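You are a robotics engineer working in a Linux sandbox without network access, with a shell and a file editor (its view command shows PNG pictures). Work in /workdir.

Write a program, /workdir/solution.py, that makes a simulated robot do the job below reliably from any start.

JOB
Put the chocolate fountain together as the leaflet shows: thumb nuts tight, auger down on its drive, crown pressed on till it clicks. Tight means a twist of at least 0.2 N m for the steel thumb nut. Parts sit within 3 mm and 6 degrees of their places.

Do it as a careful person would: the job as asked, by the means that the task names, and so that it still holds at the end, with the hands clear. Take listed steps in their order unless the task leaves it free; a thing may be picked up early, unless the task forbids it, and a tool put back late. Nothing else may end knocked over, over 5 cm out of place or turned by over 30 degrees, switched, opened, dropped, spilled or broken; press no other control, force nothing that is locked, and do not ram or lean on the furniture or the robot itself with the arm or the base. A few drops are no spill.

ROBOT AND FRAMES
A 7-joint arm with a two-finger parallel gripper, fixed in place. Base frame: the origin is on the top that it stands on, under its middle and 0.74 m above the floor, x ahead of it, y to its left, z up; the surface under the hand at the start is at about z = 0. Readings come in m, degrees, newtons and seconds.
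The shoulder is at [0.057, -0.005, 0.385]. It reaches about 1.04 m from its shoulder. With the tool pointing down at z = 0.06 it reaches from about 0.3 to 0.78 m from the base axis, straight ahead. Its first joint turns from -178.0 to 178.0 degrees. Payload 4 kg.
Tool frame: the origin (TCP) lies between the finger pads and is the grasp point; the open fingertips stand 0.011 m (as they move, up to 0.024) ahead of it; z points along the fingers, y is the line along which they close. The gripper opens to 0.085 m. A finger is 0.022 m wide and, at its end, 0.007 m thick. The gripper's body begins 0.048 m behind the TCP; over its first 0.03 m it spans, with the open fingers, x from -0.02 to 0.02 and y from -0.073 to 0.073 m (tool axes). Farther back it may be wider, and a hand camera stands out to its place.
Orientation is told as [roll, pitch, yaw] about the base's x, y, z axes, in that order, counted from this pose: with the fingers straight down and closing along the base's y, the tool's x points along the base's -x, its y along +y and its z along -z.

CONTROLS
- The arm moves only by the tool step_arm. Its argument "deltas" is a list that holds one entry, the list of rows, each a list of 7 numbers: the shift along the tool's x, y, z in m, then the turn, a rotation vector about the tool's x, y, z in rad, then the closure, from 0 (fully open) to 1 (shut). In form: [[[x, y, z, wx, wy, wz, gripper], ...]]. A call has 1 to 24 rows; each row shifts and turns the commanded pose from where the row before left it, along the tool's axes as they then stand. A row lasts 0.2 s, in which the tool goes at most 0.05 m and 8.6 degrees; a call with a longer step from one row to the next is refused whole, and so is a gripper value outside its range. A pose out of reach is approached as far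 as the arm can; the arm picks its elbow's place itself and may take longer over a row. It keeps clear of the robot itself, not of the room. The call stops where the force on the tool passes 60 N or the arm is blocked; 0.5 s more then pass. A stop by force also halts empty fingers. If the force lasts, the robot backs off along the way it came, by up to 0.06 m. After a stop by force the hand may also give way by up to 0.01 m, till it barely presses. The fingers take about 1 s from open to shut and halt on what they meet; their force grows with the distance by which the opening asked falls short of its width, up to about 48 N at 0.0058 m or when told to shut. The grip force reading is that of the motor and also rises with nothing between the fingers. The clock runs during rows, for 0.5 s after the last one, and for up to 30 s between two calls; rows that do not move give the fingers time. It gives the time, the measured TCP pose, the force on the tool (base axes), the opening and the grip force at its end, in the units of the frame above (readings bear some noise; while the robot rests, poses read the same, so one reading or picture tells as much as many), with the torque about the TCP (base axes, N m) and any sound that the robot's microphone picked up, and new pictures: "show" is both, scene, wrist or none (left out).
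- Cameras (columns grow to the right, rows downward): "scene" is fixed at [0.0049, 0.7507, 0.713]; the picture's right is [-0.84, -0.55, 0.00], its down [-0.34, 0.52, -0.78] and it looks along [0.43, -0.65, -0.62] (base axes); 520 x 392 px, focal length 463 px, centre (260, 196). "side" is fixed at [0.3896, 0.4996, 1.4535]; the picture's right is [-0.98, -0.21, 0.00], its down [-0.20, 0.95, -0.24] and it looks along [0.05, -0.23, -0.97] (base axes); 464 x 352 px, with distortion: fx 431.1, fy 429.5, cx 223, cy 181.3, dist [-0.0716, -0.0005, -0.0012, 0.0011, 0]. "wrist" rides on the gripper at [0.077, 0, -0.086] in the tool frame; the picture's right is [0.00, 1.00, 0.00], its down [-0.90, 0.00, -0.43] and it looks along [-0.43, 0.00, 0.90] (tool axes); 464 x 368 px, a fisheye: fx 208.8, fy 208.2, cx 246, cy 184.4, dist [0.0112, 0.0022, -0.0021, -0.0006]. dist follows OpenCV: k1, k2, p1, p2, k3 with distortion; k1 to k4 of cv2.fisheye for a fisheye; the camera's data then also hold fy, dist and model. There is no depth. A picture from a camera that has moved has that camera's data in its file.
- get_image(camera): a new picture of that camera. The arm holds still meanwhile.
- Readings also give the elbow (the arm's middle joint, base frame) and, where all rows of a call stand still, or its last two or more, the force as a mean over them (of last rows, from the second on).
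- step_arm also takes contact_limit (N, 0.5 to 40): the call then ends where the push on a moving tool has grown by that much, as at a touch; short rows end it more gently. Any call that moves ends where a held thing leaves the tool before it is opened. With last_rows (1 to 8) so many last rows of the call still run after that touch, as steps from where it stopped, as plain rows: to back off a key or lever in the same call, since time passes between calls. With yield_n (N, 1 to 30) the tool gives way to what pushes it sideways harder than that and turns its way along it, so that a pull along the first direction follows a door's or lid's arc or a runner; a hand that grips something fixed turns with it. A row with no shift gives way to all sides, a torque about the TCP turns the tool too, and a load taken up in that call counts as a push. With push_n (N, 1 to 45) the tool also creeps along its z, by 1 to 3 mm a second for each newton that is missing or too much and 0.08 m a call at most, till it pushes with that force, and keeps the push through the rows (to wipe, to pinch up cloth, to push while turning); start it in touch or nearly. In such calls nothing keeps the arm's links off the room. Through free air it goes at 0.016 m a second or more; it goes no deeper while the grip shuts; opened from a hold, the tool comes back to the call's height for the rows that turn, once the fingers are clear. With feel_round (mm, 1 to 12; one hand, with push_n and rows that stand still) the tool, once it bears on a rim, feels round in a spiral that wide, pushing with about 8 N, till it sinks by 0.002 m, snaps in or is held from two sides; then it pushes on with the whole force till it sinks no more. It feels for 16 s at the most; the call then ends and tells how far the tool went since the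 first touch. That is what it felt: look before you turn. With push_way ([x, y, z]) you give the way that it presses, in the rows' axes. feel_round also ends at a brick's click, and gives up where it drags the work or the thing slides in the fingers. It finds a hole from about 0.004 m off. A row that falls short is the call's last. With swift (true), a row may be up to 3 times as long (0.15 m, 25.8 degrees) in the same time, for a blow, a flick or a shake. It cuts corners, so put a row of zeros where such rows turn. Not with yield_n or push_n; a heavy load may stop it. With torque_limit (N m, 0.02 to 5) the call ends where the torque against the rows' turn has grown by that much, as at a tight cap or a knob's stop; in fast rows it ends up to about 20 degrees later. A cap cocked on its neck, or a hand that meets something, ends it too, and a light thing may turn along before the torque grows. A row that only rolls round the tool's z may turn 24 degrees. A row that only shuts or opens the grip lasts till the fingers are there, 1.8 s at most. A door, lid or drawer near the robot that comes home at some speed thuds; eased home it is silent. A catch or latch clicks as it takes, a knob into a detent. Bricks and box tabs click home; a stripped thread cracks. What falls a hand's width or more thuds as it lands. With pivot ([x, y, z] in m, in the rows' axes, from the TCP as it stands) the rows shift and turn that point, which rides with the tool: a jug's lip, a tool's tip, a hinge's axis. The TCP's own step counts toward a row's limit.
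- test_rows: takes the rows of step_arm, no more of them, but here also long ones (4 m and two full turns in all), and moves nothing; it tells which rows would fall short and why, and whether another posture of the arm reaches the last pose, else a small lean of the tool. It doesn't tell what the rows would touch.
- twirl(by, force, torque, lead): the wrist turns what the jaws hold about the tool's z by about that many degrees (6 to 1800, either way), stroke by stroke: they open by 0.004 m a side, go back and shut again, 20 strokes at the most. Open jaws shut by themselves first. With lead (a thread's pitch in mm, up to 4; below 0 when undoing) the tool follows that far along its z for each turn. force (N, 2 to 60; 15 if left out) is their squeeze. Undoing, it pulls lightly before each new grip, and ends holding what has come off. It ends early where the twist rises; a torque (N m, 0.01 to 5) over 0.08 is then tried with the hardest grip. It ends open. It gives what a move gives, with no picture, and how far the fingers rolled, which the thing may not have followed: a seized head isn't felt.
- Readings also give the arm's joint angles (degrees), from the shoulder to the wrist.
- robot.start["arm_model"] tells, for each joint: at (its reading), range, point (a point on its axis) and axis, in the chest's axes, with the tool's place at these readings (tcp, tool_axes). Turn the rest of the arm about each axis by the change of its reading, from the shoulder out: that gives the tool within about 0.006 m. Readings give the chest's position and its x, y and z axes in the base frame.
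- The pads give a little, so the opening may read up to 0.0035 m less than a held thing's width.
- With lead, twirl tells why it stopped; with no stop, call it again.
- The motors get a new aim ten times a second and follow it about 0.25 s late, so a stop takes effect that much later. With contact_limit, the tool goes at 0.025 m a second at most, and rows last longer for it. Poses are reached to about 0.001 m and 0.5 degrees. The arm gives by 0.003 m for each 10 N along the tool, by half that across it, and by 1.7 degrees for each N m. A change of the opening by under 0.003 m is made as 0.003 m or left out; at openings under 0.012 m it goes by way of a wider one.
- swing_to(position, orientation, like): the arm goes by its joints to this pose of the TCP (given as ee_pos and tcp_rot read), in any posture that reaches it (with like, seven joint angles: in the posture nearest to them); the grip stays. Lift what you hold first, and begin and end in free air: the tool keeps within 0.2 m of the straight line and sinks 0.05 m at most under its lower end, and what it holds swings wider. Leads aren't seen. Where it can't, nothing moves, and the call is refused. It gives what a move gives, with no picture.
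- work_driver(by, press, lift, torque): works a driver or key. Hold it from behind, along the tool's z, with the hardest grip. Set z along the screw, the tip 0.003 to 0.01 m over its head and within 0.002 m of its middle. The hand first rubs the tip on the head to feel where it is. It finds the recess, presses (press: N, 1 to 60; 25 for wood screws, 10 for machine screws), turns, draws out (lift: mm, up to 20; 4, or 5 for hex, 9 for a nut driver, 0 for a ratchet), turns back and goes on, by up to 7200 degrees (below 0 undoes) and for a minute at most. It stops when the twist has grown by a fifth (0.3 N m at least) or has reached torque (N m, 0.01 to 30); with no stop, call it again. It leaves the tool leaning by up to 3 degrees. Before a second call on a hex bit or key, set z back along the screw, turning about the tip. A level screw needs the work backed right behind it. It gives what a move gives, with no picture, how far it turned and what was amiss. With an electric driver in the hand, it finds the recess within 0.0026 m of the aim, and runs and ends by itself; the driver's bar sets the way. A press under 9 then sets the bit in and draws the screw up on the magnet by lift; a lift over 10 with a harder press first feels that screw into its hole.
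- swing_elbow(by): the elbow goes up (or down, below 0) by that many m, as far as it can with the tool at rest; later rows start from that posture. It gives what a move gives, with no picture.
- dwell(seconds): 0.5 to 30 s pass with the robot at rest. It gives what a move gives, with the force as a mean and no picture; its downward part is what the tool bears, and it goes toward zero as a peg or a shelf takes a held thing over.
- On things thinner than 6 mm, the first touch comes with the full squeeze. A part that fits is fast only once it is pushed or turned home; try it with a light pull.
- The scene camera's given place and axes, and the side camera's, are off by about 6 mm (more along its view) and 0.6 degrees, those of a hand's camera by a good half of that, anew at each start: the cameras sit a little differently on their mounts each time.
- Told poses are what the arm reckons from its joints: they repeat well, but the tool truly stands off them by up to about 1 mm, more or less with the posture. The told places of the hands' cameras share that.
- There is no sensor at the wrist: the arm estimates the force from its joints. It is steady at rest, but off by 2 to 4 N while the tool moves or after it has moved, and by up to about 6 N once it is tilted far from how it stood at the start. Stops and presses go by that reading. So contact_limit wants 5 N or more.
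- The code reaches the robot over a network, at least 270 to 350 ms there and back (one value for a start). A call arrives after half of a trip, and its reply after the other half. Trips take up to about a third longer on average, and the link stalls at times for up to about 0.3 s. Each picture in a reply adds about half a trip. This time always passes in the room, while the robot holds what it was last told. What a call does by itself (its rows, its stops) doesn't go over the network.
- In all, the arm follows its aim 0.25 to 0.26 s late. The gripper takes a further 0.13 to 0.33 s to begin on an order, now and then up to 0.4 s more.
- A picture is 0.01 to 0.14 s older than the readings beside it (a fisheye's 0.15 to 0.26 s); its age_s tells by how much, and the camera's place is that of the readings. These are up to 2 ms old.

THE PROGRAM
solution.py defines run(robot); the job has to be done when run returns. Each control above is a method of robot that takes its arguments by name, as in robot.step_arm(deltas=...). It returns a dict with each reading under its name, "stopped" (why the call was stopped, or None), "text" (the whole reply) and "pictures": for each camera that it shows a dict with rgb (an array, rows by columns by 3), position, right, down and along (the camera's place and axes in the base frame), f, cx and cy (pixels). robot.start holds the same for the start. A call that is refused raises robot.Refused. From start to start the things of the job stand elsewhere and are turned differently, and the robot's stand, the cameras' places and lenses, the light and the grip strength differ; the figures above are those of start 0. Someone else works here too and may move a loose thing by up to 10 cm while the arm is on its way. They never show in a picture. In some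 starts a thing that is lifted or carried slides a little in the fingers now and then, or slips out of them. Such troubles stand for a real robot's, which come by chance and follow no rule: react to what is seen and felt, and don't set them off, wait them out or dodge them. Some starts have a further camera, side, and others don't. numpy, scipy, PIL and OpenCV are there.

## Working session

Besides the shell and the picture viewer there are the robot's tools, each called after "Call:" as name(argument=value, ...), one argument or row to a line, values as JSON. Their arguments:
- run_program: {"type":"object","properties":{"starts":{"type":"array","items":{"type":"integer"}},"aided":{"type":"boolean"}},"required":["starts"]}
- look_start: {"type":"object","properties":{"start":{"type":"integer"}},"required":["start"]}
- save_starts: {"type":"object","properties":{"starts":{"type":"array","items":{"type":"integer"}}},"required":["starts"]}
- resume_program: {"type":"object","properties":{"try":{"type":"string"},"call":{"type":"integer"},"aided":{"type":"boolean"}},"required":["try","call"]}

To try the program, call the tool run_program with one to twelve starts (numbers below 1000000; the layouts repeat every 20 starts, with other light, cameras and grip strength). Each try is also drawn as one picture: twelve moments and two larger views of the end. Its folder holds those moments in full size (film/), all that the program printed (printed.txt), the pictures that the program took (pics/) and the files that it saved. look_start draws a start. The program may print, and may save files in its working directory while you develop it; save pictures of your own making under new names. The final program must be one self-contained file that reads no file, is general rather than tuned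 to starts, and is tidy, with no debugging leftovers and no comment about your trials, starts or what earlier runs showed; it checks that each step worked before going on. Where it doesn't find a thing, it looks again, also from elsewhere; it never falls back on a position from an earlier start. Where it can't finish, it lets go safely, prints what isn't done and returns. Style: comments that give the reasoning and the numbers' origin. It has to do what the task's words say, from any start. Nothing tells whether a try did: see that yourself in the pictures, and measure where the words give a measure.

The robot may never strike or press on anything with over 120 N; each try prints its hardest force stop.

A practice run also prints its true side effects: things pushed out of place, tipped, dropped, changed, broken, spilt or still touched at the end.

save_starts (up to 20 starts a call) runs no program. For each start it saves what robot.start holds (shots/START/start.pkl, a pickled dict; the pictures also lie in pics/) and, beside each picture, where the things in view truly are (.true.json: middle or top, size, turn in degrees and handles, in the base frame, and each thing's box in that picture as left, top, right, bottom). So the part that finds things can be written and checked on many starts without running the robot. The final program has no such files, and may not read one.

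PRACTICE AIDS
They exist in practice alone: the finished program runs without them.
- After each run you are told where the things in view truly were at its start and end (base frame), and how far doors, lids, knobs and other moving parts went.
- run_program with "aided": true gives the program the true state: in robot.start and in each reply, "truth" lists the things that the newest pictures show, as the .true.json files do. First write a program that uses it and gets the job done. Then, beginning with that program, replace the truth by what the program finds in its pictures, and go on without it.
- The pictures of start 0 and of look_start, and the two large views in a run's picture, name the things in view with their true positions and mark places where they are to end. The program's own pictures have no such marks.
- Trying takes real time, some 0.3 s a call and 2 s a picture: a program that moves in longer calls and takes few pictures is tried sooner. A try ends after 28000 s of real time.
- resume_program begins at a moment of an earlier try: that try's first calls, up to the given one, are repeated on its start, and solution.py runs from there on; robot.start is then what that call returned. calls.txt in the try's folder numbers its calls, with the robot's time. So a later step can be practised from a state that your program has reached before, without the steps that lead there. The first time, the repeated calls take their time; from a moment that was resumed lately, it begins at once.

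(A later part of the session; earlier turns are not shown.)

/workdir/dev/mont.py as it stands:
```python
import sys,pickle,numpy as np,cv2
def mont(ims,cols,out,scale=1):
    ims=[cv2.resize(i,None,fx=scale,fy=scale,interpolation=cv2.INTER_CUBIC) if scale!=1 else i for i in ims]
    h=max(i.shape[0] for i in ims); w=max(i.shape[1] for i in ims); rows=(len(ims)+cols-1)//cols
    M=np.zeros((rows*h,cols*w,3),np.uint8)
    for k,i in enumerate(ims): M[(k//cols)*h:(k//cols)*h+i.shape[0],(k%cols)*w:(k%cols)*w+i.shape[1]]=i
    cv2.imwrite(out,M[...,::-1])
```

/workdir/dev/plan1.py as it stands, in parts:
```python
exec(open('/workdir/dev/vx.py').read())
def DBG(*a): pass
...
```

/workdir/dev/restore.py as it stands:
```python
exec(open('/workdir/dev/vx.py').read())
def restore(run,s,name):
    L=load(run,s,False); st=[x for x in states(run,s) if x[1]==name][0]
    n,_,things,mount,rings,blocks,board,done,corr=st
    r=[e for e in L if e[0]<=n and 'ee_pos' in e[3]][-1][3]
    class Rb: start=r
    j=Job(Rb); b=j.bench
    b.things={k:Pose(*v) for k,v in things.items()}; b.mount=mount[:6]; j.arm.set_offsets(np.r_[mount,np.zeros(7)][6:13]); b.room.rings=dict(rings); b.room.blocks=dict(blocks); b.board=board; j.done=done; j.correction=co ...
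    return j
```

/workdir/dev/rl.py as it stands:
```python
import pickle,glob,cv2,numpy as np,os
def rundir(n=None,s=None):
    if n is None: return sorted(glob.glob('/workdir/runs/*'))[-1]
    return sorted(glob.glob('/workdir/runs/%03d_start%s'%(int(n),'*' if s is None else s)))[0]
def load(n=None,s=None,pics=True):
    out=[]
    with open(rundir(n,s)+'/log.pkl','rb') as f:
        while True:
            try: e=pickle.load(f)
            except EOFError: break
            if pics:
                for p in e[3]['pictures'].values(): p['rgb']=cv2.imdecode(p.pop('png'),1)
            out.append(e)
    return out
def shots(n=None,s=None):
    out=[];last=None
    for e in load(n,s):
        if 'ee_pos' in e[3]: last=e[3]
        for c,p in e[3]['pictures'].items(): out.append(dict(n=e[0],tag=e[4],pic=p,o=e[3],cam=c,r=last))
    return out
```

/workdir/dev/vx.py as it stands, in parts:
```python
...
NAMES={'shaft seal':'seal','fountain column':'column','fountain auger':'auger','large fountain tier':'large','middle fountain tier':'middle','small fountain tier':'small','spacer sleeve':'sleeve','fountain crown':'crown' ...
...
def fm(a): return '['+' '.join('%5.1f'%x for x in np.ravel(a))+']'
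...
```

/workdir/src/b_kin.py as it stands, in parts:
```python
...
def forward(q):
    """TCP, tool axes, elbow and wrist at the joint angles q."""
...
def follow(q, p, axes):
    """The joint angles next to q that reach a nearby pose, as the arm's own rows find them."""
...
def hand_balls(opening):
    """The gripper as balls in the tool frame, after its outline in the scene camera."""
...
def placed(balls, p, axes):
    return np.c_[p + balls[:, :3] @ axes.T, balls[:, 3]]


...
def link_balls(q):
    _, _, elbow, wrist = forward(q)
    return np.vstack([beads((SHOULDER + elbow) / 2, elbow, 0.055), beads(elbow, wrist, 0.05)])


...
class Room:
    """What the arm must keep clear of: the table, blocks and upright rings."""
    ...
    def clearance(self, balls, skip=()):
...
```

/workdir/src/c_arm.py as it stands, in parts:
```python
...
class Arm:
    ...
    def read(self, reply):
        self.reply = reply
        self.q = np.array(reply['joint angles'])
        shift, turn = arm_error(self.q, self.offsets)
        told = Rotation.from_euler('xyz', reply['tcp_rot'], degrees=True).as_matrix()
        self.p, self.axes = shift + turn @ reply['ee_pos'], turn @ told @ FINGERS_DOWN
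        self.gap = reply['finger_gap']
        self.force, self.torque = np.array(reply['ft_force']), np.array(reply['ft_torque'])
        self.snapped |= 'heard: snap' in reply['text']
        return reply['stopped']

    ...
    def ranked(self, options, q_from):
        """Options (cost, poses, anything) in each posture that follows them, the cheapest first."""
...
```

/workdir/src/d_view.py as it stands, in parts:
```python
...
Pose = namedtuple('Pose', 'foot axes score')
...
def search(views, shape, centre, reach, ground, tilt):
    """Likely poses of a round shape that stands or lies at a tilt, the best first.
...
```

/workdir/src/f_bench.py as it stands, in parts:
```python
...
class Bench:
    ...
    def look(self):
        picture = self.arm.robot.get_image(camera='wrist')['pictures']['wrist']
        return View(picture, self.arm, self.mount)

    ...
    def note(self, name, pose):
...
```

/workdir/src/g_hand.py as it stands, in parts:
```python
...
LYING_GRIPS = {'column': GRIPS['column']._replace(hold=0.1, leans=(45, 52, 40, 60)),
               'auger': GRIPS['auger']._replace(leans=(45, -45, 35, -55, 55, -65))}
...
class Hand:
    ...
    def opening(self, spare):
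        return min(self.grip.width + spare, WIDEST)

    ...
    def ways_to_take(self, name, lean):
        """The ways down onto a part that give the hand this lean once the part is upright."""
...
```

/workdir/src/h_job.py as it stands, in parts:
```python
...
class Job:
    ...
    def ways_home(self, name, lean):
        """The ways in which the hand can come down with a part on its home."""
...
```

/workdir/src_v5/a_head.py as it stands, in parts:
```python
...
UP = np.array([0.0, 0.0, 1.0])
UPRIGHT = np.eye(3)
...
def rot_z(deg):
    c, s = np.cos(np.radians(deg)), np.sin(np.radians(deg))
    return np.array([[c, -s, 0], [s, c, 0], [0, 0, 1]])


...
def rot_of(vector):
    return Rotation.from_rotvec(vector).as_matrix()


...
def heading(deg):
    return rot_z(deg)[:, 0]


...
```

```bash
cd /workdir && cat > /tmp/a.py <<'E'
exec(open('/workdir/dev/vx.py').read())
room=Room()
def rep(tag,q,gap=.028):
    p,A,el,wr=forward(q); B=placed(hand_balls(gap),p,A)
    d=np.hypot(B[:,0]-.06,B[:,1])-B[:,3]; i=d.argmin()
    print(tag,np.round(q,0),'wrist',fm(1000*wr),'nearest hand ball to foot axis %.3f at'%d[i],fm(1000*B[i]),'clear %.3f'%room.clearance(B),'links %.3f'%room.clearance(link_balls(q)))
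q0=np.array([-58.0, 15.6, 3.3, 137.3, -9.0, 56.4, -6.3]); rep('start',q0)
p,A=forward(q0)[:2]
for h in(.03,.06):
    q=follow(q0,p-h*UP,A); rep('down %.2f'%h,q) if q is not None else print('none')
rep('after',np.array([-54.7, 14.1, 3.2, 145.6, -10.0, 39.6, -7.9]))
# nearest approaches in all logged runs
best=[]
for d in sorted(glob.glob('/workdir/runs/03[1234]_*')):
    run,s=int(d.split('/')[-1][:3]),int(d.split('start')[1]); m=[];m4=[]
    for e in load(run,s,False):
        o=e[3]
        if 'joint angles' in o and e[1]!='get_image':
            q=np.array(o['joint angles']); p,A=forward(q)[:2]; B=placed(hand_balls(.04),p,A); B=B[B[:,2]<.47]
            if len(B): m.append(((np.hypot(B[:,0]-.06,B[:,1])-B[:,3]).min(),e[0],e[4]))
            m4.append((q[3],e[0],e[4]))
    best.append('%d/%d %.3f(%s) q4 %.0f(%s)'%(run,s,min(m)[0],min(m)[2],max(m4)[0],max(m4)[2]))
print('; '.join(best))
E
python3 /tmp/a.py; python3 - <<'E'
import pickle
s=pickle.load(open('/workdir/shots/0/start.pkl','rb'))
print([j['range'] for j in s['arm_model']['joints']] if 'joints' in s['arm_model'] else s['arm_model'])
E
```

```text
start [-58.  16.   3. 137.  -9.  56.  -6.] wrist [186.5 -223.7 510.2] nearest hand ball to foot axis 0.089 at [125.7 -64.2 227.2   3.0] clear 0.029 links 0.092
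down 0.03 [-58.  21.   3. 139. -10.  49.  -4.] wrist [186.5 -223.7 480.2] nearest hand ball to foot axis 0.089 at [125.7 -64.2 197.2   3.0] clear 0.029 links 0.087
down 0.06 [-59.  27.   2. 141. -12.  41.  -2.] wrist [186.5 -223.7 450.2] nearest hand ball to foot axis 0.089 at [125.7 -64.2 167.2   3.0] clear 0.029 links 0.082
after [-55.  14.   3. 146. -10.  40.  -8.] wrist [175.2 -178.2 498.0] nearest hand ball to foot axis 0.088 at [128.8 -61.7 309.4   4.0] clear 0.028 links 0.094
31/116 0.199(column) q4 134(nut 2); 31/117 0.173(column) q4 134(nut 2); 31/118 0.222(nut 2) q4 139(nut 2); 31/119 0.136(column) q4 143(nut 2); 31/122 0.194(auger) q4 141(nut 2); 31/135 0.160(column) q4 139(nut 2); 32/120 0.180(column) q4 135(column); 32/121 0.200() q4 141(nut 2); 32/124 0.220(sleeve 2) q4 139(sleeve 1); 32/126 0.178(column) q4 141(nut 2); 32/127 0.153(crown) q4 138(crown); 32/128 0.227(column) q4 131(large); 32/130 0.197(column) q4 138(nut 2); 32/131 0.207(auger) q4 135(large); 32/132 0.234(auger) q4 136(large); 32/133 0.205(column) q4 140(nut 2); 32/137 0.183(column) q4 134(nut 2); 32/138 0.224(column) q4 138(nut 2); 33/200 0.092(crown) q4 142(auger); 33/203 0.160(sleeve 1) q4 142(sleeve 1); 33/206 0.105(auger) q4 141(sleeve 1); 33/209 0.088(crown) q4 144(crown); 33/212 0.065(large) q4 141(auger); 33/214 0.110(column) q4 142(seal); 33/216 0.143(nut 2) q4 141(sleeve 1); 33/219 0.080(auger) q4 141(crown); 34/200 0.089(auger) q4 142(auger); 34/221 0.099(nut 1) q4 143(nut 1); 34/222 0.121(crown) q4 140(nut 2); 34/224 0.219(sleeve 2) q4 138(sleeve 2); 34/227 0.086(auger) q4 146(auger); 34/228 0.097(auger) q4 139(auger); 34/230 0.089(column) q4 143(column); 34/231 0.207(auger) q4 135(sleeve 1); 34/233 0.129(column) q4 140(nut 2); 34/235 0.088(column) q4 141(column); 34/238 0.217(nut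 2) q4 140(nut 2); 34/239 0.090(column) q4 143(nut 2)
{'at': [-31.01, 42.45, -65.64, 80.98, 38.53, 80.84, 145.25], 'range': [[-175.0, 175.0], [-126.0, 126.0], [-175.0, 175.0], [2.0, 145.0], [-175.0, 175.0], [-117.0, 117.0], [-175.0, 175.0]], 'point': [[0.06, 0.0, -0.1283], [0.0572, -0.0046, 0.0], [0.1756, -0.0832, 0.1553], [0.295, -0.1519, 0.3144], [0.4619, -0.0303, 0.2851], [0.5478, 0.0293, 0.2683], [0.5477, 0.0294, 0.1008]], 'axis': [[0.0, 0.0, 1.0], [0.5151, 0.8571, 0.0], [-0.5785, 0.3477, -0.7379], [-0.3636, 0.6998, 0.6148], [-0.8118, -0.5618, 0.1593], [-0.5691, 0.8223, -0.0002], [0.0, 0.0003, 1.0]], 'slides': [False, False, False, False, False, False, False], 'tcp': [0.5477, 0.0294, -0.0412], 'tool_axes': [[-1.0, 0.0011, 0.0], [0.0011, 1.0, -0.0003], [0.0, -0.0003, -1.0]]}
```

```bash
cd /workdir && for s in 221 238; do echo "=== $s"; sed -n '/SABOTAGE nut/,$p' runs/034_start$s/dbg.txt | grep -v " find \| base \| far " | cut -c1-170 | head -42; done; grep -h SABOTAGE runs/034_*/dbg.txt | cut -d' ' -f3- | tr '\n' ';'
```

```text
=== 221
105 SABOTAGE nut 1 carry 0.54 [424.2 285.1 183.5] tilt 7
106 TROUBLE dropped on purpose
113 spots [('[479.7 194.8 70.6]', '0.03')]
123 close nut 1 True spot [479.7 194.8 70.6] tilt 90 s 0.28 truth [391.0 208.0 10.0] tilt 27 z [-0.004, 0.025] err [79.0 -11.7 63.1] cpu 12
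128 spots [('[483.7 18.8 10.6]', '0.06'), ('[715.7 184.8 10.6]', '0.03')]
133 close nut 1 True spot [483.7 18.8 10.6] tilt 67 s 0.27 truth [391.0 208.0 10.0] tilt 27 z [-0.004, 0.025] err [77.7 -188.5 2.7] cpu 14
138 close nut 1 False spot [715.7 184.8 10.6]  truth [391.0 208.0 10.0] tilt 27 z [-0.004, 0.025] err [324.7 -23.2 0.6] cpu 14
147 close nut 1 True spot [384.3 145.4 67.5] tilt 111 s 0.28 truth [391.0 208.0 10.0] tilt 27 z [-0.004, 0.025] err [-10.9 -64.2 45.9] cpu 10
157 close nut 1 True spot [494.5 187.5 67.5] tilt 18 s 0.28 truth [391.0 208.0 10.0] tilt 27 z [-0.004, 0.025] err [124.3 -40.1 58.6] cpu 12
157 found nut 1 [515.3 167.9 68.6] tilt 18 0.38
162 there nut 1 [-0.7 0.1 -0.5] 0.16
168 spots [('[514.9 49.5 10.6]', '0.04'), ('[504.9 255.5 10.6]', '0.03'), ('[566.9 91.5 10.6]', '0.03'), ('[408.9 33.5 10.6]', '0.03')]
173 close nut 1 True spot [514.9 49.5 10.6] tilt 77 s 0.25 truth [391.0 208.0 10.0] tilt 27 z [-0.004, 0.025] err [103.6 -165.1 3.9] cpu 7
182 close nut 1 True spot [504.9 255.5 10.6] tilt 55 s 0.25 truth [391.0 208.0 10.0] tilt 27 z [-0.004, 0.025] err [132.8 63.6 0.2] cpu 7
191 close nut 1 True spot [566.9 91.5 10.6] tilt 32 s 0.24 truth [391.0 208.0 10.0] tilt 27 z [-0.004, 0.025] err [189.9 -130.4 -2.5] cpu 9
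201 close nut 1 True spot [494.7 188.6 67.5] tilt 90 s 0.29 truth [391.0 208.0 10.0] tilt 27 z [-0.004, 0.025] err [113.9 -26.0 63.8] cpu 12
206 spots [('[794.9 139.5 10.6]', '0.03'), ('[428.9 119.5 70.6]', '0.03'), ('[344.9 231.5 10.6]', '0.02')]
211 close nut 1 False spot [794.9 139.5 10.6]  truth [391.0 208.0 10.0] tilt 27 z [-0.004, 0.025] err [403.9 -68.5 0.6] cpu 15
218 close nut 1 True spot [428.9 119.5 70.6] tilt 32 s 0.28 truth [391.0 208.0 10.0] tilt 27 z [-0.004, 0.025] err [54.7 -87.0 40.5] cpu 10
223 close nut 1 True spot [344.9 231.5 10.6] tilt 71 s 0.28 truth [391.0 208.0 10.0] tilt 27 z [-0.004, 0.025] err [-50.7 19.2 3.4] cpu 12
233 close nut 1 True spot [494.5 187.9 67.5] tilt 18 s 0.27 truth [391.0 208.0 10.0] tilt 27 z [-0.004, 0.025] err [123.6 -38.8 59.0] cpu 12
233 found nut 1 [514.6 169.2 69.0] tilt 18 0.29
238 there nut 1 [0.6 -1.2 -0.4] 0.13
244 spots [('[406.2 34.8 10.6]', '0.08'), ('[512.2 46.8 10.6]', '0.06'), ('[560.2 94.8 10.6]', '0.05'), ('[502.2 258.8 10.6]', '0.03')]
250 close nut 1 False spot [406.2 34.8 10.6]  truth [391.0 208.0 10.0] tilt 27 z [-0.004, 0.025] err [15.2 -173.2 0.6] cpu 10
254 close nut 1 False spot [512.2 46.8 10.6]  truth [391.0 208.0 10.0] tilt 27 z [-0.004, 0.025] err [121.2 -161.2 0.6] cpu 7
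261 close nut 1 True spot [560.2 94.8 10.6] tilt 90 s 0.24 truth [391.0 208.0 10.0] tilt 27 z [-0.004, 0.025] err [177.9 -100.5 3.4] cpu 7
271 close nut 1 True spot [494.6 188.5 67.5] tilt 90 s 0.28 truth [391.0 208.0 10.0] tilt 27 z [-0.004, 0.025] err [79.3 0.7 63.6] cpu 13
276 spots [('[374.2 72.8 10.6]', '0.09'), ('[428.2 120.8 70.6]', '0.04'), ('[796.2 140.8 10.6]', '0.03'), ('[420.2 38.8 10.6]', '0.02')]
285 close nut 1 True spot [374.2 72.8 10.6] tilt 73 s 0.29 truth [391.0 208.0 10.0] tilt 27 z [-0.004, 0.025] err [-29.5 -116.0 2.8] cpu 8
291 close nut 1 True spot [428.2 120.8 70.6] tilt 45 s 0.28 truth [391.0 208.0 10.0] tilt 27 z [-0.004, 0.025] err [21.6 -99.6 35.6] cpu 11
299 close nut 1 False spot [796.2 140.8 10.6]  truth [391.0 208.0 10.0] tilt 27 z [-0.004, 0.025] err [405.2 -67.2 0.6] cpu 15
309 close nut 1 True spot [495.1 188.6 67.5] tilt 18 s 0.28 truth [391.0 208.0 10.0] tilt 27 z [-0.004, 0.025] err [124.5 -35.4 58.1] cpu 13
309 found nut 1 [361.5 92.0 12.8] tilt 73 0.29
310 TROUBLE the arm finds no way there
327 spots [('[493.1 171.6 70.6]', '0.03')]
334 close nut 1 True spot [493.1 171.6 70.6] tilt 90 s 0.32 truth [391.0 208.0 10.0] tilt 27 z [-0.004, 0.025] err [99.8 -47.1 64.2] cpu 8
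342 close nut 1 True spot [424.7 108.6 67.5] tilt 44 s 0.28 truth [391.0 208.0 10.0] tilt 27 z [-0.004, 0.025] err [21.1 -93.5 40.0] cpu 15
347 spots [('[581.1 191.6 10.6]', '0.06'), ('[507.1 157.6 70.6]', '0.04'), ('[251.1 -202.4 10.6]', '0.03')]
354 close nut 1 True spot [581.1 191.6 10.6] tilt 81 s 0.25 truth [391.0 208.0 10.0] tilt 27 z [-0.004, 0.025] err [206.6 0.4 4.6] cpu 9
364 close nut 1 True spot [507.1 157.6 70.6] tilt 34 s 0.35 truth [391.0 208.0 10.0] tilt 27 z [-0.004, 0.025] err [123.5 -47.2 59.5] cpu 8
369 close nut 1 True spot [251.1 -202.4 10.6] tilt 129 s 0.24 truth [391.0 208.0 10.0] tilt 27 z [-0.004, 0.025] err [-144.9 -392.8 4.4] cpu 7
=== 238
184 SABOTAGE nut 2 carry 0.57 [433.4 224.2 243.0] tilt 8
185 TROUBLE dropped on purpose
192 seen nut 2 [-0.3 0.7 3.8] 0.14
198 spots []
207 close nut 2 True spot [488.0 202.5 67.5] tilt 90 s 0.29 truth [493.0 204.0 71.0] tilt 45 z [0.053, 0.088] err [-5.1 0.0 1.9] cpu 9
211 spots [('[714.9 262.0 10.6]', '0.03'), ('[674.9 264.0 10.6]', '0.02')]
216 close nut 2 False spot [714.9 262.0 10.6]  truth [493.0 204.0 71.0] tilt 45 z [0.053, 0.088] err [221.9 58.0 -60.4] cpu 15
221 close nut 2 False spot [674.9 264.0 10.6]  truth [493.0 204.0 71.0] tilt 45 z [0.053, 0.088] err [181.9 60.0 -60.4] cpu 13
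230 close nut 2 True spot [491.6 202.6 67.5] tilt 90 s 0.31 truth [493.0 204.0 71.0] tilt 45 z [0.053, 0.088] err [16.4 -4.6 2.2] cpu 9
230 found nut 2 [509.4 199.4 73.2] tilt 90 0.31
231 TROUBLE the arm finds no way there
248 seen nut 2 [-2.7 -1.5 -5.3] 0.17
253 spots [('[463.0 95.0 70.6]', '0.03'), ('[379.0 201.0 10.6]', '0.03')]
262 close nut 2 True spot [463.0 95.0 70.6] tilt 47 s 0.33 truth [504.0 176.0 83.0] tilt 0 z [0.076, 0.091] err [-51.8 -67.6 -30.5] cpu 10
271 close nut 2 True spot [379.0 201.0 10.6] tilt 82 s 0.23 truth [493.0 204.0 71.0] tilt 45 z [0.053, 0.088] err [-96.3 11.5 -57.5] cpu 10
278 close nut 2 True spot [491.0 202.4 67.5] tilt 90 s 0.29 truth [493.0 204.0 71.0] tilt 45 z [0.053, 0.088] err [-19.4 -15.2 2.8] cpu 8
282 spots [('[591.0 431.0 10.6]', '0.02'), ('[667.0 311.0 10.6]', '0.02')]
287 close nut 2 False spot [591.0 431.0 10.6]  truth [493.0 204.0 71.0] tilt 45 z [0.053, 0.088] err [98.0 227.0 -60.4] cpu 14
291 close nut 2 False spot [667.0 311.0 10.6]  truth [493.0 204.0 71.0] tilt 45 z [0.053, 0.088] err [174.0 107.0 -60.4] cpu 15
301 close nut 2 True spot [490.9 202.8 67.5] tilt 90 s 0.35 truth [493.0 204.0 71.0] tilt 45 z [0.053, 0.088] err [-2.9 7.8 2.2] cpu 10
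301 found nut 2 [490.1 211.8 73.2] tilt 90 0.35
302 TROUBLE the arm finds no way there
319 seen nut 2 [-0.0 2.8 2.1] 0.15
325 spots [('[365.7 167.4 10.6]', '0.07')]
332 close nut 2 False spot [365.7 167.4 10.6]  truth [493.0 204.0 71.0] tilt 45 z [0.053, 0.088] err [-127.3 -36.6 -60.4] cpu 9
339 close nut 2 True spot [491.2 203.0 67.5] tilt 90 s 0.24 truth [504.0 176.0 83.0] tilt 0 z [0.076, 0.091] err [-25.5 2.8 -9.8] cpu 9
343 spots [('[749.7 417.4 10.6]', '0.03'), ('[577.7 439.4 10.6]', '0.02')]
349 close nut 2 False spot [749.7 417.4 10.6]  truth [493.0 204.0 71.0] tilt 45 z [0.053, 0.088] err [256.7 213.4 -60.4] cpu 15
354 close nut 2 False spot [577.7 439.4 10.6]  truth [493.0 204.0 71.0] tilt 45 z [0.053, 0.088] err [84.7 235.4 -60.4] cpu 15
354 found nut 2 [478.5 178.8 73.2] tilt 90 0.24
355 TROUBLE the arm finds no way there
372 seen nut 2 [-1.4 2.0 2.4] 0.13
377 spots [('[368.1 174.4 10.6]', '0.02')]
384 close nut 2 False spot [368.1 174.4 10.6]  truth [493.0 204.0 71.0] tilt 45 z [0.053, 0.088] err [-124.9 -29.6 -60.4] cpu 9
391 close nut 2 True spot [490.8 202.8 67.5] tilt 90 s 0.25 truth [493.0 204.0 71.0] tilt 45 z [0.053, 0.088] err [-21.4 -20.1 2.0] cpu 9
395 spots [('[498.1 6.4 10.6]', '0.02')]
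400 close nut 2 False spot [498.1 6.4 10.6]  truth [504.0 176.0 83.0] tilt 0 z [0.076, 0.091] err [-5.9 -169.6 -72.4] cpu 11
410 close nut 2 True spot [490.3 203.2 67.5] tilt 90 s 0.31 truth [493.0 204.0 71.0] tilt 45 z [0.053, 0.088] err [-0.6 -1.2 2.1] cpu 9
410 found nut 2 [492.4 202.8 73.1] tilt 90 0.23
411 TROUBLE the arm finds no way there
seal lift [367.9 206.0 74.8] tilt 0;auger carry 0.16 [211.5 310.5 196.5] tilt 1;nut 1 carry 0.54 [424.2 285.1 183.5] tilt 7;nut 1 lift [185.0 468.4 61.8] tilt 0;large lift [659.7 -186.5 55.1] tilt 0;small carry 0.09 [743.8 -32.8 119.3] tilt 0;crown carry 0.45 [333.6 549.6 280.6] tilt 43;nut 1 carry 0.17 [323.5 409.7 128.9] tilt 2;auger carry 0.33 [313.2 332.9 235.9] tilt 0;auger carry 0.24 [207.7 348.2 209.0] tilt 2;seal lift [422.7 111.5 74.9] tilt 0;column carry 0.35 [327.8 107.4 186.3] tilt 1;seal lift [230.0 433.3 78.4] tilt 0;nut 2 carry 0.11 [168.3 429.6 104.2] tilt 3;middle lift [661.4 403.1 71.4] tilt 0;small lift [792.3 463.0 46.8] tilt 0;column lift [173.0 213.2 164.4] tilt 0;large carry 0.18 [709.5 -150.3 175.2] tilt 8;column carry 0.58 [338.6 149.0 217.7] tilt 2;nut 2 carry 0.57 [433.4 224.2 243.0] tilt 8;column lift [207.3 61.9 144.6] tilt 0;nut 1 carry 0.20 [445.0 24.8 127.4] tilt 1;auger carry 0.53 [418.2 35.7 282.3] tilt 0;small carry 0.32 [480.4 -498.9 178.3] tilt 2;crown lift [319.4 190.1 68.5] tilt 0;
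```

```bash
cd /workdir && for s in 228 230 235; do echo "=== $s"; sed -n '/SABOTAGE \(auger\|column\)/,$p' runs/034_start$s/dbg.txt | grep -v " find \| base \| far " | cut -c1-170 | head -14; done; cat dev/slips.py; python3 dev/slips.py | tail -50
```

```text
=== 228
290 SABOTAGE auger carry 0.24 [207.7 348.2 209.0] tilt 2
291 TROUBLE dropped on purpose
299 neighbour gone sleeve 1
299 neighbour gone sleeve 2
303 close auger True spot [297.4 295.3 33.9] tilt 90 s 0.33 truth [318.0 293.0 34.0] tilt 90 z [0.016, 0.053] err [-5.1 -3.2 -0.1] cpu 14
303 found auger [312.9 289.8 33.9] tilt 90 0.43
303 TROUBLE no grip for it is within reach
318 neighbour gone sleeve 2
322 close auger True spot [314.1 288.9 33.8] tilt 90 s 0.34 truth [318.0 293.0 34.0] tilt 90 z [0.016, 0.053] err [-4.1 -4.1 -0.1] cpu 14
328 close auger True spot [349.4 283.8 33.8] tilt 90 s 0.33 truth [318.0 293.0 34.0] tilt 90 z [0.016, 0.053] err [-3.8 -3.9 0.0] cpu 14
336 close auger False spot [300.4 220.4 13.8]  truth [318.0 293.0 34.0] tilt 90 z [0.016, 0.053] err [-17.6 -72.6 -20.2] cpu 13
342 close auger False spot [382.5 263.4 13.8]  truth [318.0 293.0 34.0] tilt 90 z [0.016, 0.053] err [64.5 -29.6 -20.2] cpu 12
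346 neighbour gone sleeve 2
351 close auger True spot [321.5 299.8 33.8] tilt 90 s 0.33 truth [318.0 293.0 34.0] tilt 90 z [0.016, 0.053] err [-4.8 -3.3 0.0] cpu 13
=== 230
92 SABOTAGE column carry 0.35 [327.8 107.4 186.3] tilt 1
93 TROUBLE dropped on purpose
99 neighbour gone sleeve 1
106 close column False spot [384.3 49.3 21.7]  truth [327.0 106.0 128.0] tilt 0 z [0.043, 0.213] err [57.3 -56.7 -106.3] cpu 21
110 close column False spot [358.2 50.0 21.7]  truth [327.0 106.0 128.0] tilt 0 z [0.043, 0.213] err [31.2 -56.0 -106.3] cpu 21
116 close column False spot [184.7 55.1 21.8]  truth [327.0 106.0 128.0] tilt 0 z [0.043, 0.213] err [-142.3 -50.9 -106.2] cpu 21
120 close column False spot [194.9 92.6 41.5]  truth [327.0 106.0 128.0] tilt 0 z [0.043, 0.213] err [-132.1 -13.4 -86.5] cpu 22
124 neighbour gone sleeve 1
130 close column False spot [589.4 -121.6 21.7]  truth [327.0 106.0 128.0] tilt 0 z [0.043, 0.213] err [262.4 -227.6 -106.3] cpu 41
136 close column False spot [589.2 -138.7 21.8]  truth [327.0 106.0 128.0] tilt 0 z [0.043, 0.213] err [262.2 -244.7 -106.2] cpu 39
142 close column False spot [121.5 -26.2 21.7]  truth [327.0 106.0 128.0] tilt 0 z [0.043, 0.213] err [-205.5 -132.2 -106.3] cpu 20
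148 close column True spot [80.3 -55.7 21.6] tilt 50 s 0.27 truth [327.0 106.0 128.0] tilt 0 z [0.043, 0.213] err [-244.2 -146.4 -58.0] cpu 23
148 found column [82.8 -40.4 70.0] tilt 50 0.27
148 TROUBLE no grip for it is within reach
=== 235
73 SABOTAGE column carry 0.58 [338.6 149.0 217.7] tilt 2
74 TROUBLE dropped on purpose
81 neighbour gone sleeve 1
85 close column False spot [250.4 112.9 21.5]  truth [163.0 263.0 61.0] tilt 106 z [-0.026, 0.148] err [87.4 -150.1 -39.5] cpu 23
89 close column True spot [192.2 215.0 41.4] tilt 29 s 0.26 truth [163.0 263.0 61.0] tilt 106 z [-0.026, 0.148] err [24.9 -55.7 22.5] cpu 20
93 close column False spot [210.9 208.5 41.6]  truth [163.0 263.0 61.0] tilt 106 z [-0.026, 0.148] err [47.9 -54.5 -19.4] cpu 21
98 close column True spot [233.8 146.3 41.6] tilt 91 s 0.28 truth [163.0 263.0 61.0] tilt 106 z [-0.026, 0.148] err [84.1 -154.0 -38.8] cpu 23
98 found column [247.1 109.0 22.2] tilt 91 0.38
98 TROUBLE no grip for it is within reach
111 neighbour gone sleeve 1
115 close column True spot [253.2 102.3 21.5] tilt 92 s 0.27 truth [163.0 263.0 61.0] tilt 106 z [-0.026, 0.148] err [80.9 -155.5 -39.9] cpu 24
115 close column False spot [102.0 10.2 21.9]  truth [163.0 263.0 61.0] tilt 106 z [-0.026, 0.148] err [-61.0 -252.8 -39.1] cpu 0
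120 close column False spot [212.0 217.5 41.6]  truth [163.0 263.0 61.0] tilt 106 z [-0.026, 0.148] err [49.0 -45.5 -19.4] cpu 22
120 close column False spot [102.0 -13.4 22.0]  truth [163.0 263.0 61.0] tilt 106 z [-0.026, 0.148] err [-61.0 -276.4 -39.0] cpu 0
import sys; sys.path.insert(0,'/workdir/dev')
from rl import *
for d in sorted(glob.glob('/workdir/runs/0[123][0-9]_*')):
    run,s=int(d.split('/')[-1][:3]),int(d.split('start')[1])
    if run<int(sys.argv[1]) or not os.path.exists(d+'/log.pkl'): continue
    L=[e for e in load(run,s,False) if 'ee_pos' in e[3]]; src=None
    for i,e in enumerate(L):
        o=e[3]
        if i and o['gripper_force']>15 and L[i-1][3]['gripper_force']<10: src=(np.array(o['ee_pos']),o['clock'])
        if o['stopped'] and 'left the tool' in o['stopped'] and src is not None:
            p=np.array(o['ee_pos']); print(run,s,e[0],e[4],e[1][:5],'up %.0f aside %.0f dt %.1f'%(1000*(p[2]-src[0][2]),1000*np.hypot(*(p-src[0])[:2]),o['clock']-src[1]))Traceback (most recent call last):
  File "/workdir/dev/slips.py", line 5, in <module>
    if run<int(sys.argv[1]) or not os.path.exists(d+'/log.pkl'): continue
               ~~~~~~~~^^^
IndexError: list index out of range
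```

```bash
cd /workdir && python3 dev/slips.py 19 | awk '{printf "%s; ", $0}'; echo; ls -d runs/0{19,20,21,22,23,28,29,30,31,32,33,34}_* 2>/dev/null | wc -l
```

```text
19 40 126 nut 1 step_ up 50 aside 0 dt 2.1; 20 40 323 large step_ up 60 aside 1 dt 2.4; 20 44 110 nut 1 step_ up 52 aside 1 dt 2.2; 20 50 217 nut 2 step_ up 60 aside 1 dt 2.3; 28 47 115 nut 1 step_ up 60 aside 1 dt 2.3; 29 103 76 column step_ up 90 aside 0 dt 4.1; 29 103 459 small step_ up 47 aside 0 dt 2.2; 29 109 40 seal swing up 119 aside 236 dt 6.0; 29 109 344 large step_ up 60 aside 1 dt 2.4; 29 115 70 column step_ up 121 aside 1 dt 3.9; 29 115 241 nut 2 step_ up 60 aside 0 dt 2.7; 29 115 578 crown step_ up 225 aside 395 dt 45.5; 31 117 73 column swing up 121 aside 30 dt 10.1; 31 117 207 nut 2 step_ up 31 aside 1 dt 2.6; 31 119 400 small swing up 127 aside 109 dt 6.0; 32 120 350 middle step_ up 49 aside 1 dt 3.4; 32 124 470 crown step_ up 217 aside 445 dt 41.3; 32 127 437 crown swing up 170 aside 259 dt 6.8; 33 200 156 sleeve 1 swing up 207 aside 229 dt 10.1; 33 200 549 large step_ up 24 aside 1 dt 2.4; 33 203 497 nut 2 swing up 42 aside 21 dt 7.6; 34 200 279 nut 2 step_ up 49 aside 1 dt 3.4; 34 224 472 auger step_ up 179 aside 450 dt 20.5; 34 239 192 nut 1 step_ up 43 aside 0 dt 3.1; 34 239 527 sleeve 2 step_ up 54 aside 0 dt 3.6; 34 239 592 small step_ up 46 aside 1 dt 3.3; 
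77
```

```bash
cd /workdir && cat > /tmp/a.py <<'E'
exec(open('/workdir/dev/restore.py').read())
j=restore(34,228,'auger'); b=j.bench; h=j.hand
L=load(34,228,False); T=[e[3]['truth'] for e in L if e[0]==303][0]
for t in T:
    if NAMES.get(t['name']) in('auger','sleeve'): print(t)
import re
l=[l for l in open('/workdir/runs/034_start228/dbg.txt') if l.startswith('303 find')][0]; print(l)
brg=int(re.search(r'\(\d+, (-?\d+),',l)[1]); top=heading(brg); A=rot_z(brg+90)@rot_of([np.pi/2,0,0]); print(A[:,2],top)
b.note('auger',Pose(np.array([.3129,.2898,.0339])-.1*A[:,2],A,1)); b.note('sleeve 1',Pose(np.array([.225,.197,.02]),UPRIGHT,1))
print('tip',fm(1000*(b.things['auger'].foot+.188*A[:,2])),'bowl',fm(1000*b.things['bowl'].foot))
h.grip=LYING_GRIPS['auger']
for lean in (45,-45,35,-55,55,-65,30,-30,62):
    W=h.ways_to_take('auger',lean); pk=next(j.arm.ranked(W,j.arm.q),None); pl=next(j.arm.ranked(j.ways_home('auger',lean),j.arm.q),None)
    print(lean,[round(w[0]) if np.isfinite(w[0]) else 'inf' for w in W],pk and round(pk.cost),pl and round(pl.cost))
    for w in W[:1]:
        hand=placed(hand_balls(h.opening(.024)),*w[1][1])
        print('   ',{k:round(1000*b.room.clearance(hand,[n for n in list(b.room.rings)+list(b.room.blocks) if n not in(k,'robot')])) for k in ('bowl','board','sleeve 1','sleeve 2','crown','column','table')})
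E
python3 /tmp/a.py
```

```text
{'name': 'fountain auger', 'centre': [0.318, 0.293, 0.034], 'size': [0.029, 0.029, 0.2], 'yaw': 56.0, 'tilt': 90, 'foot_top_z': [0.016, 0.053]}
{'name': 'spacer sleeve', 'centre': [0.225, 0.197, 0.032], 'size': [0.046, 0.044, 0.023], 'yaw': 104.0, 'tilt': 0, 'foot_top_z': [0.02, 0.043]}
{'name': 'spacer sleeve', 'centre': [0.228, 0.345, 0.042], 'size': [0.046, 0.044, 0.023], 'yaw': -101.0, 'tilt': 90, 'foot_top_z': [0.013, 0.071]}
303 find auger [(89, -29, 0.33), (99, -30, 0.3), (89, -26, 0.3), (108, -24, 0.29), (79, -33, 0.28), (99, -35, 0.27)]

[ 8.74619707e-01 -4.84809620e-01  2.22044605e-16] [ 0.87461971 -0.48480962  0.        ]
tip [389.9 247.1  33.9] bowl [461.8 134.4   0.0]
45 ['inf', 'inf'] None 28
    {'bowl': -6, 'board': 23, 'sleeve 1': 127, 'sleeve 2': 167, 'crown': 241, 'column': -3, 'table': 24}
-45 ['inf', 'inf'] None 41
    {'bowl': -6, 'board': 23, 'sleeve 1': 127, 'sleeve 2': 167, 'crown': 241, 'column': -3, 'table': 24}
35 ['inf', 'inf'] None 30
    {'bowl': -6, 'board': 24, 'sleeve 1': 128, 'sleeve 2': 168, 'crown': 242, 'column': -7, 'table': 24}
-55 ['inf', 'inf'] None 58
    {'bowl': -7, 'board': 23, 'sleeve 1': 126, 'sleeve 2': 167, 'crown': 241, 'column': 1, 'table': 25}
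55 ['inf', 'inf'] None 28
    {'bowl': -7, 'board': 23, 'sleeve 1': 126, 'sleeve 2': 167, 'crown': 241, 'column': 1, 'table': 25}
-65 ['inf', 'inf'] None 70
    {'bowl': -7, 'board': 22, 'sleeve 1': 126, 'sleeve 2': 166, 'crown': 240, 'column': -4, 'table': 26}
30 ['inf', 'inf'] None 29
    {'bowl': -6, 'board': 25, 'sleeve 1': 128, 'sleeve 2': 169, 'crown': 243, 'column': -8, 'table': 24}
-30 ['inf', 'inf'] None 28
    {'bowl': -22, 'board': 25, 'sleeve 1': 128, 'sleeve 2': 169, 'crown': 243, 'column': -6, 'table': 1}
62 ['inf', 'inf'] None 30
    {'bowl': -7, 'board': 22, 'sleeve 1': 126, 'sleeve 2': 166, 'crown': 240, 'column': -1, 'table': 26}
```

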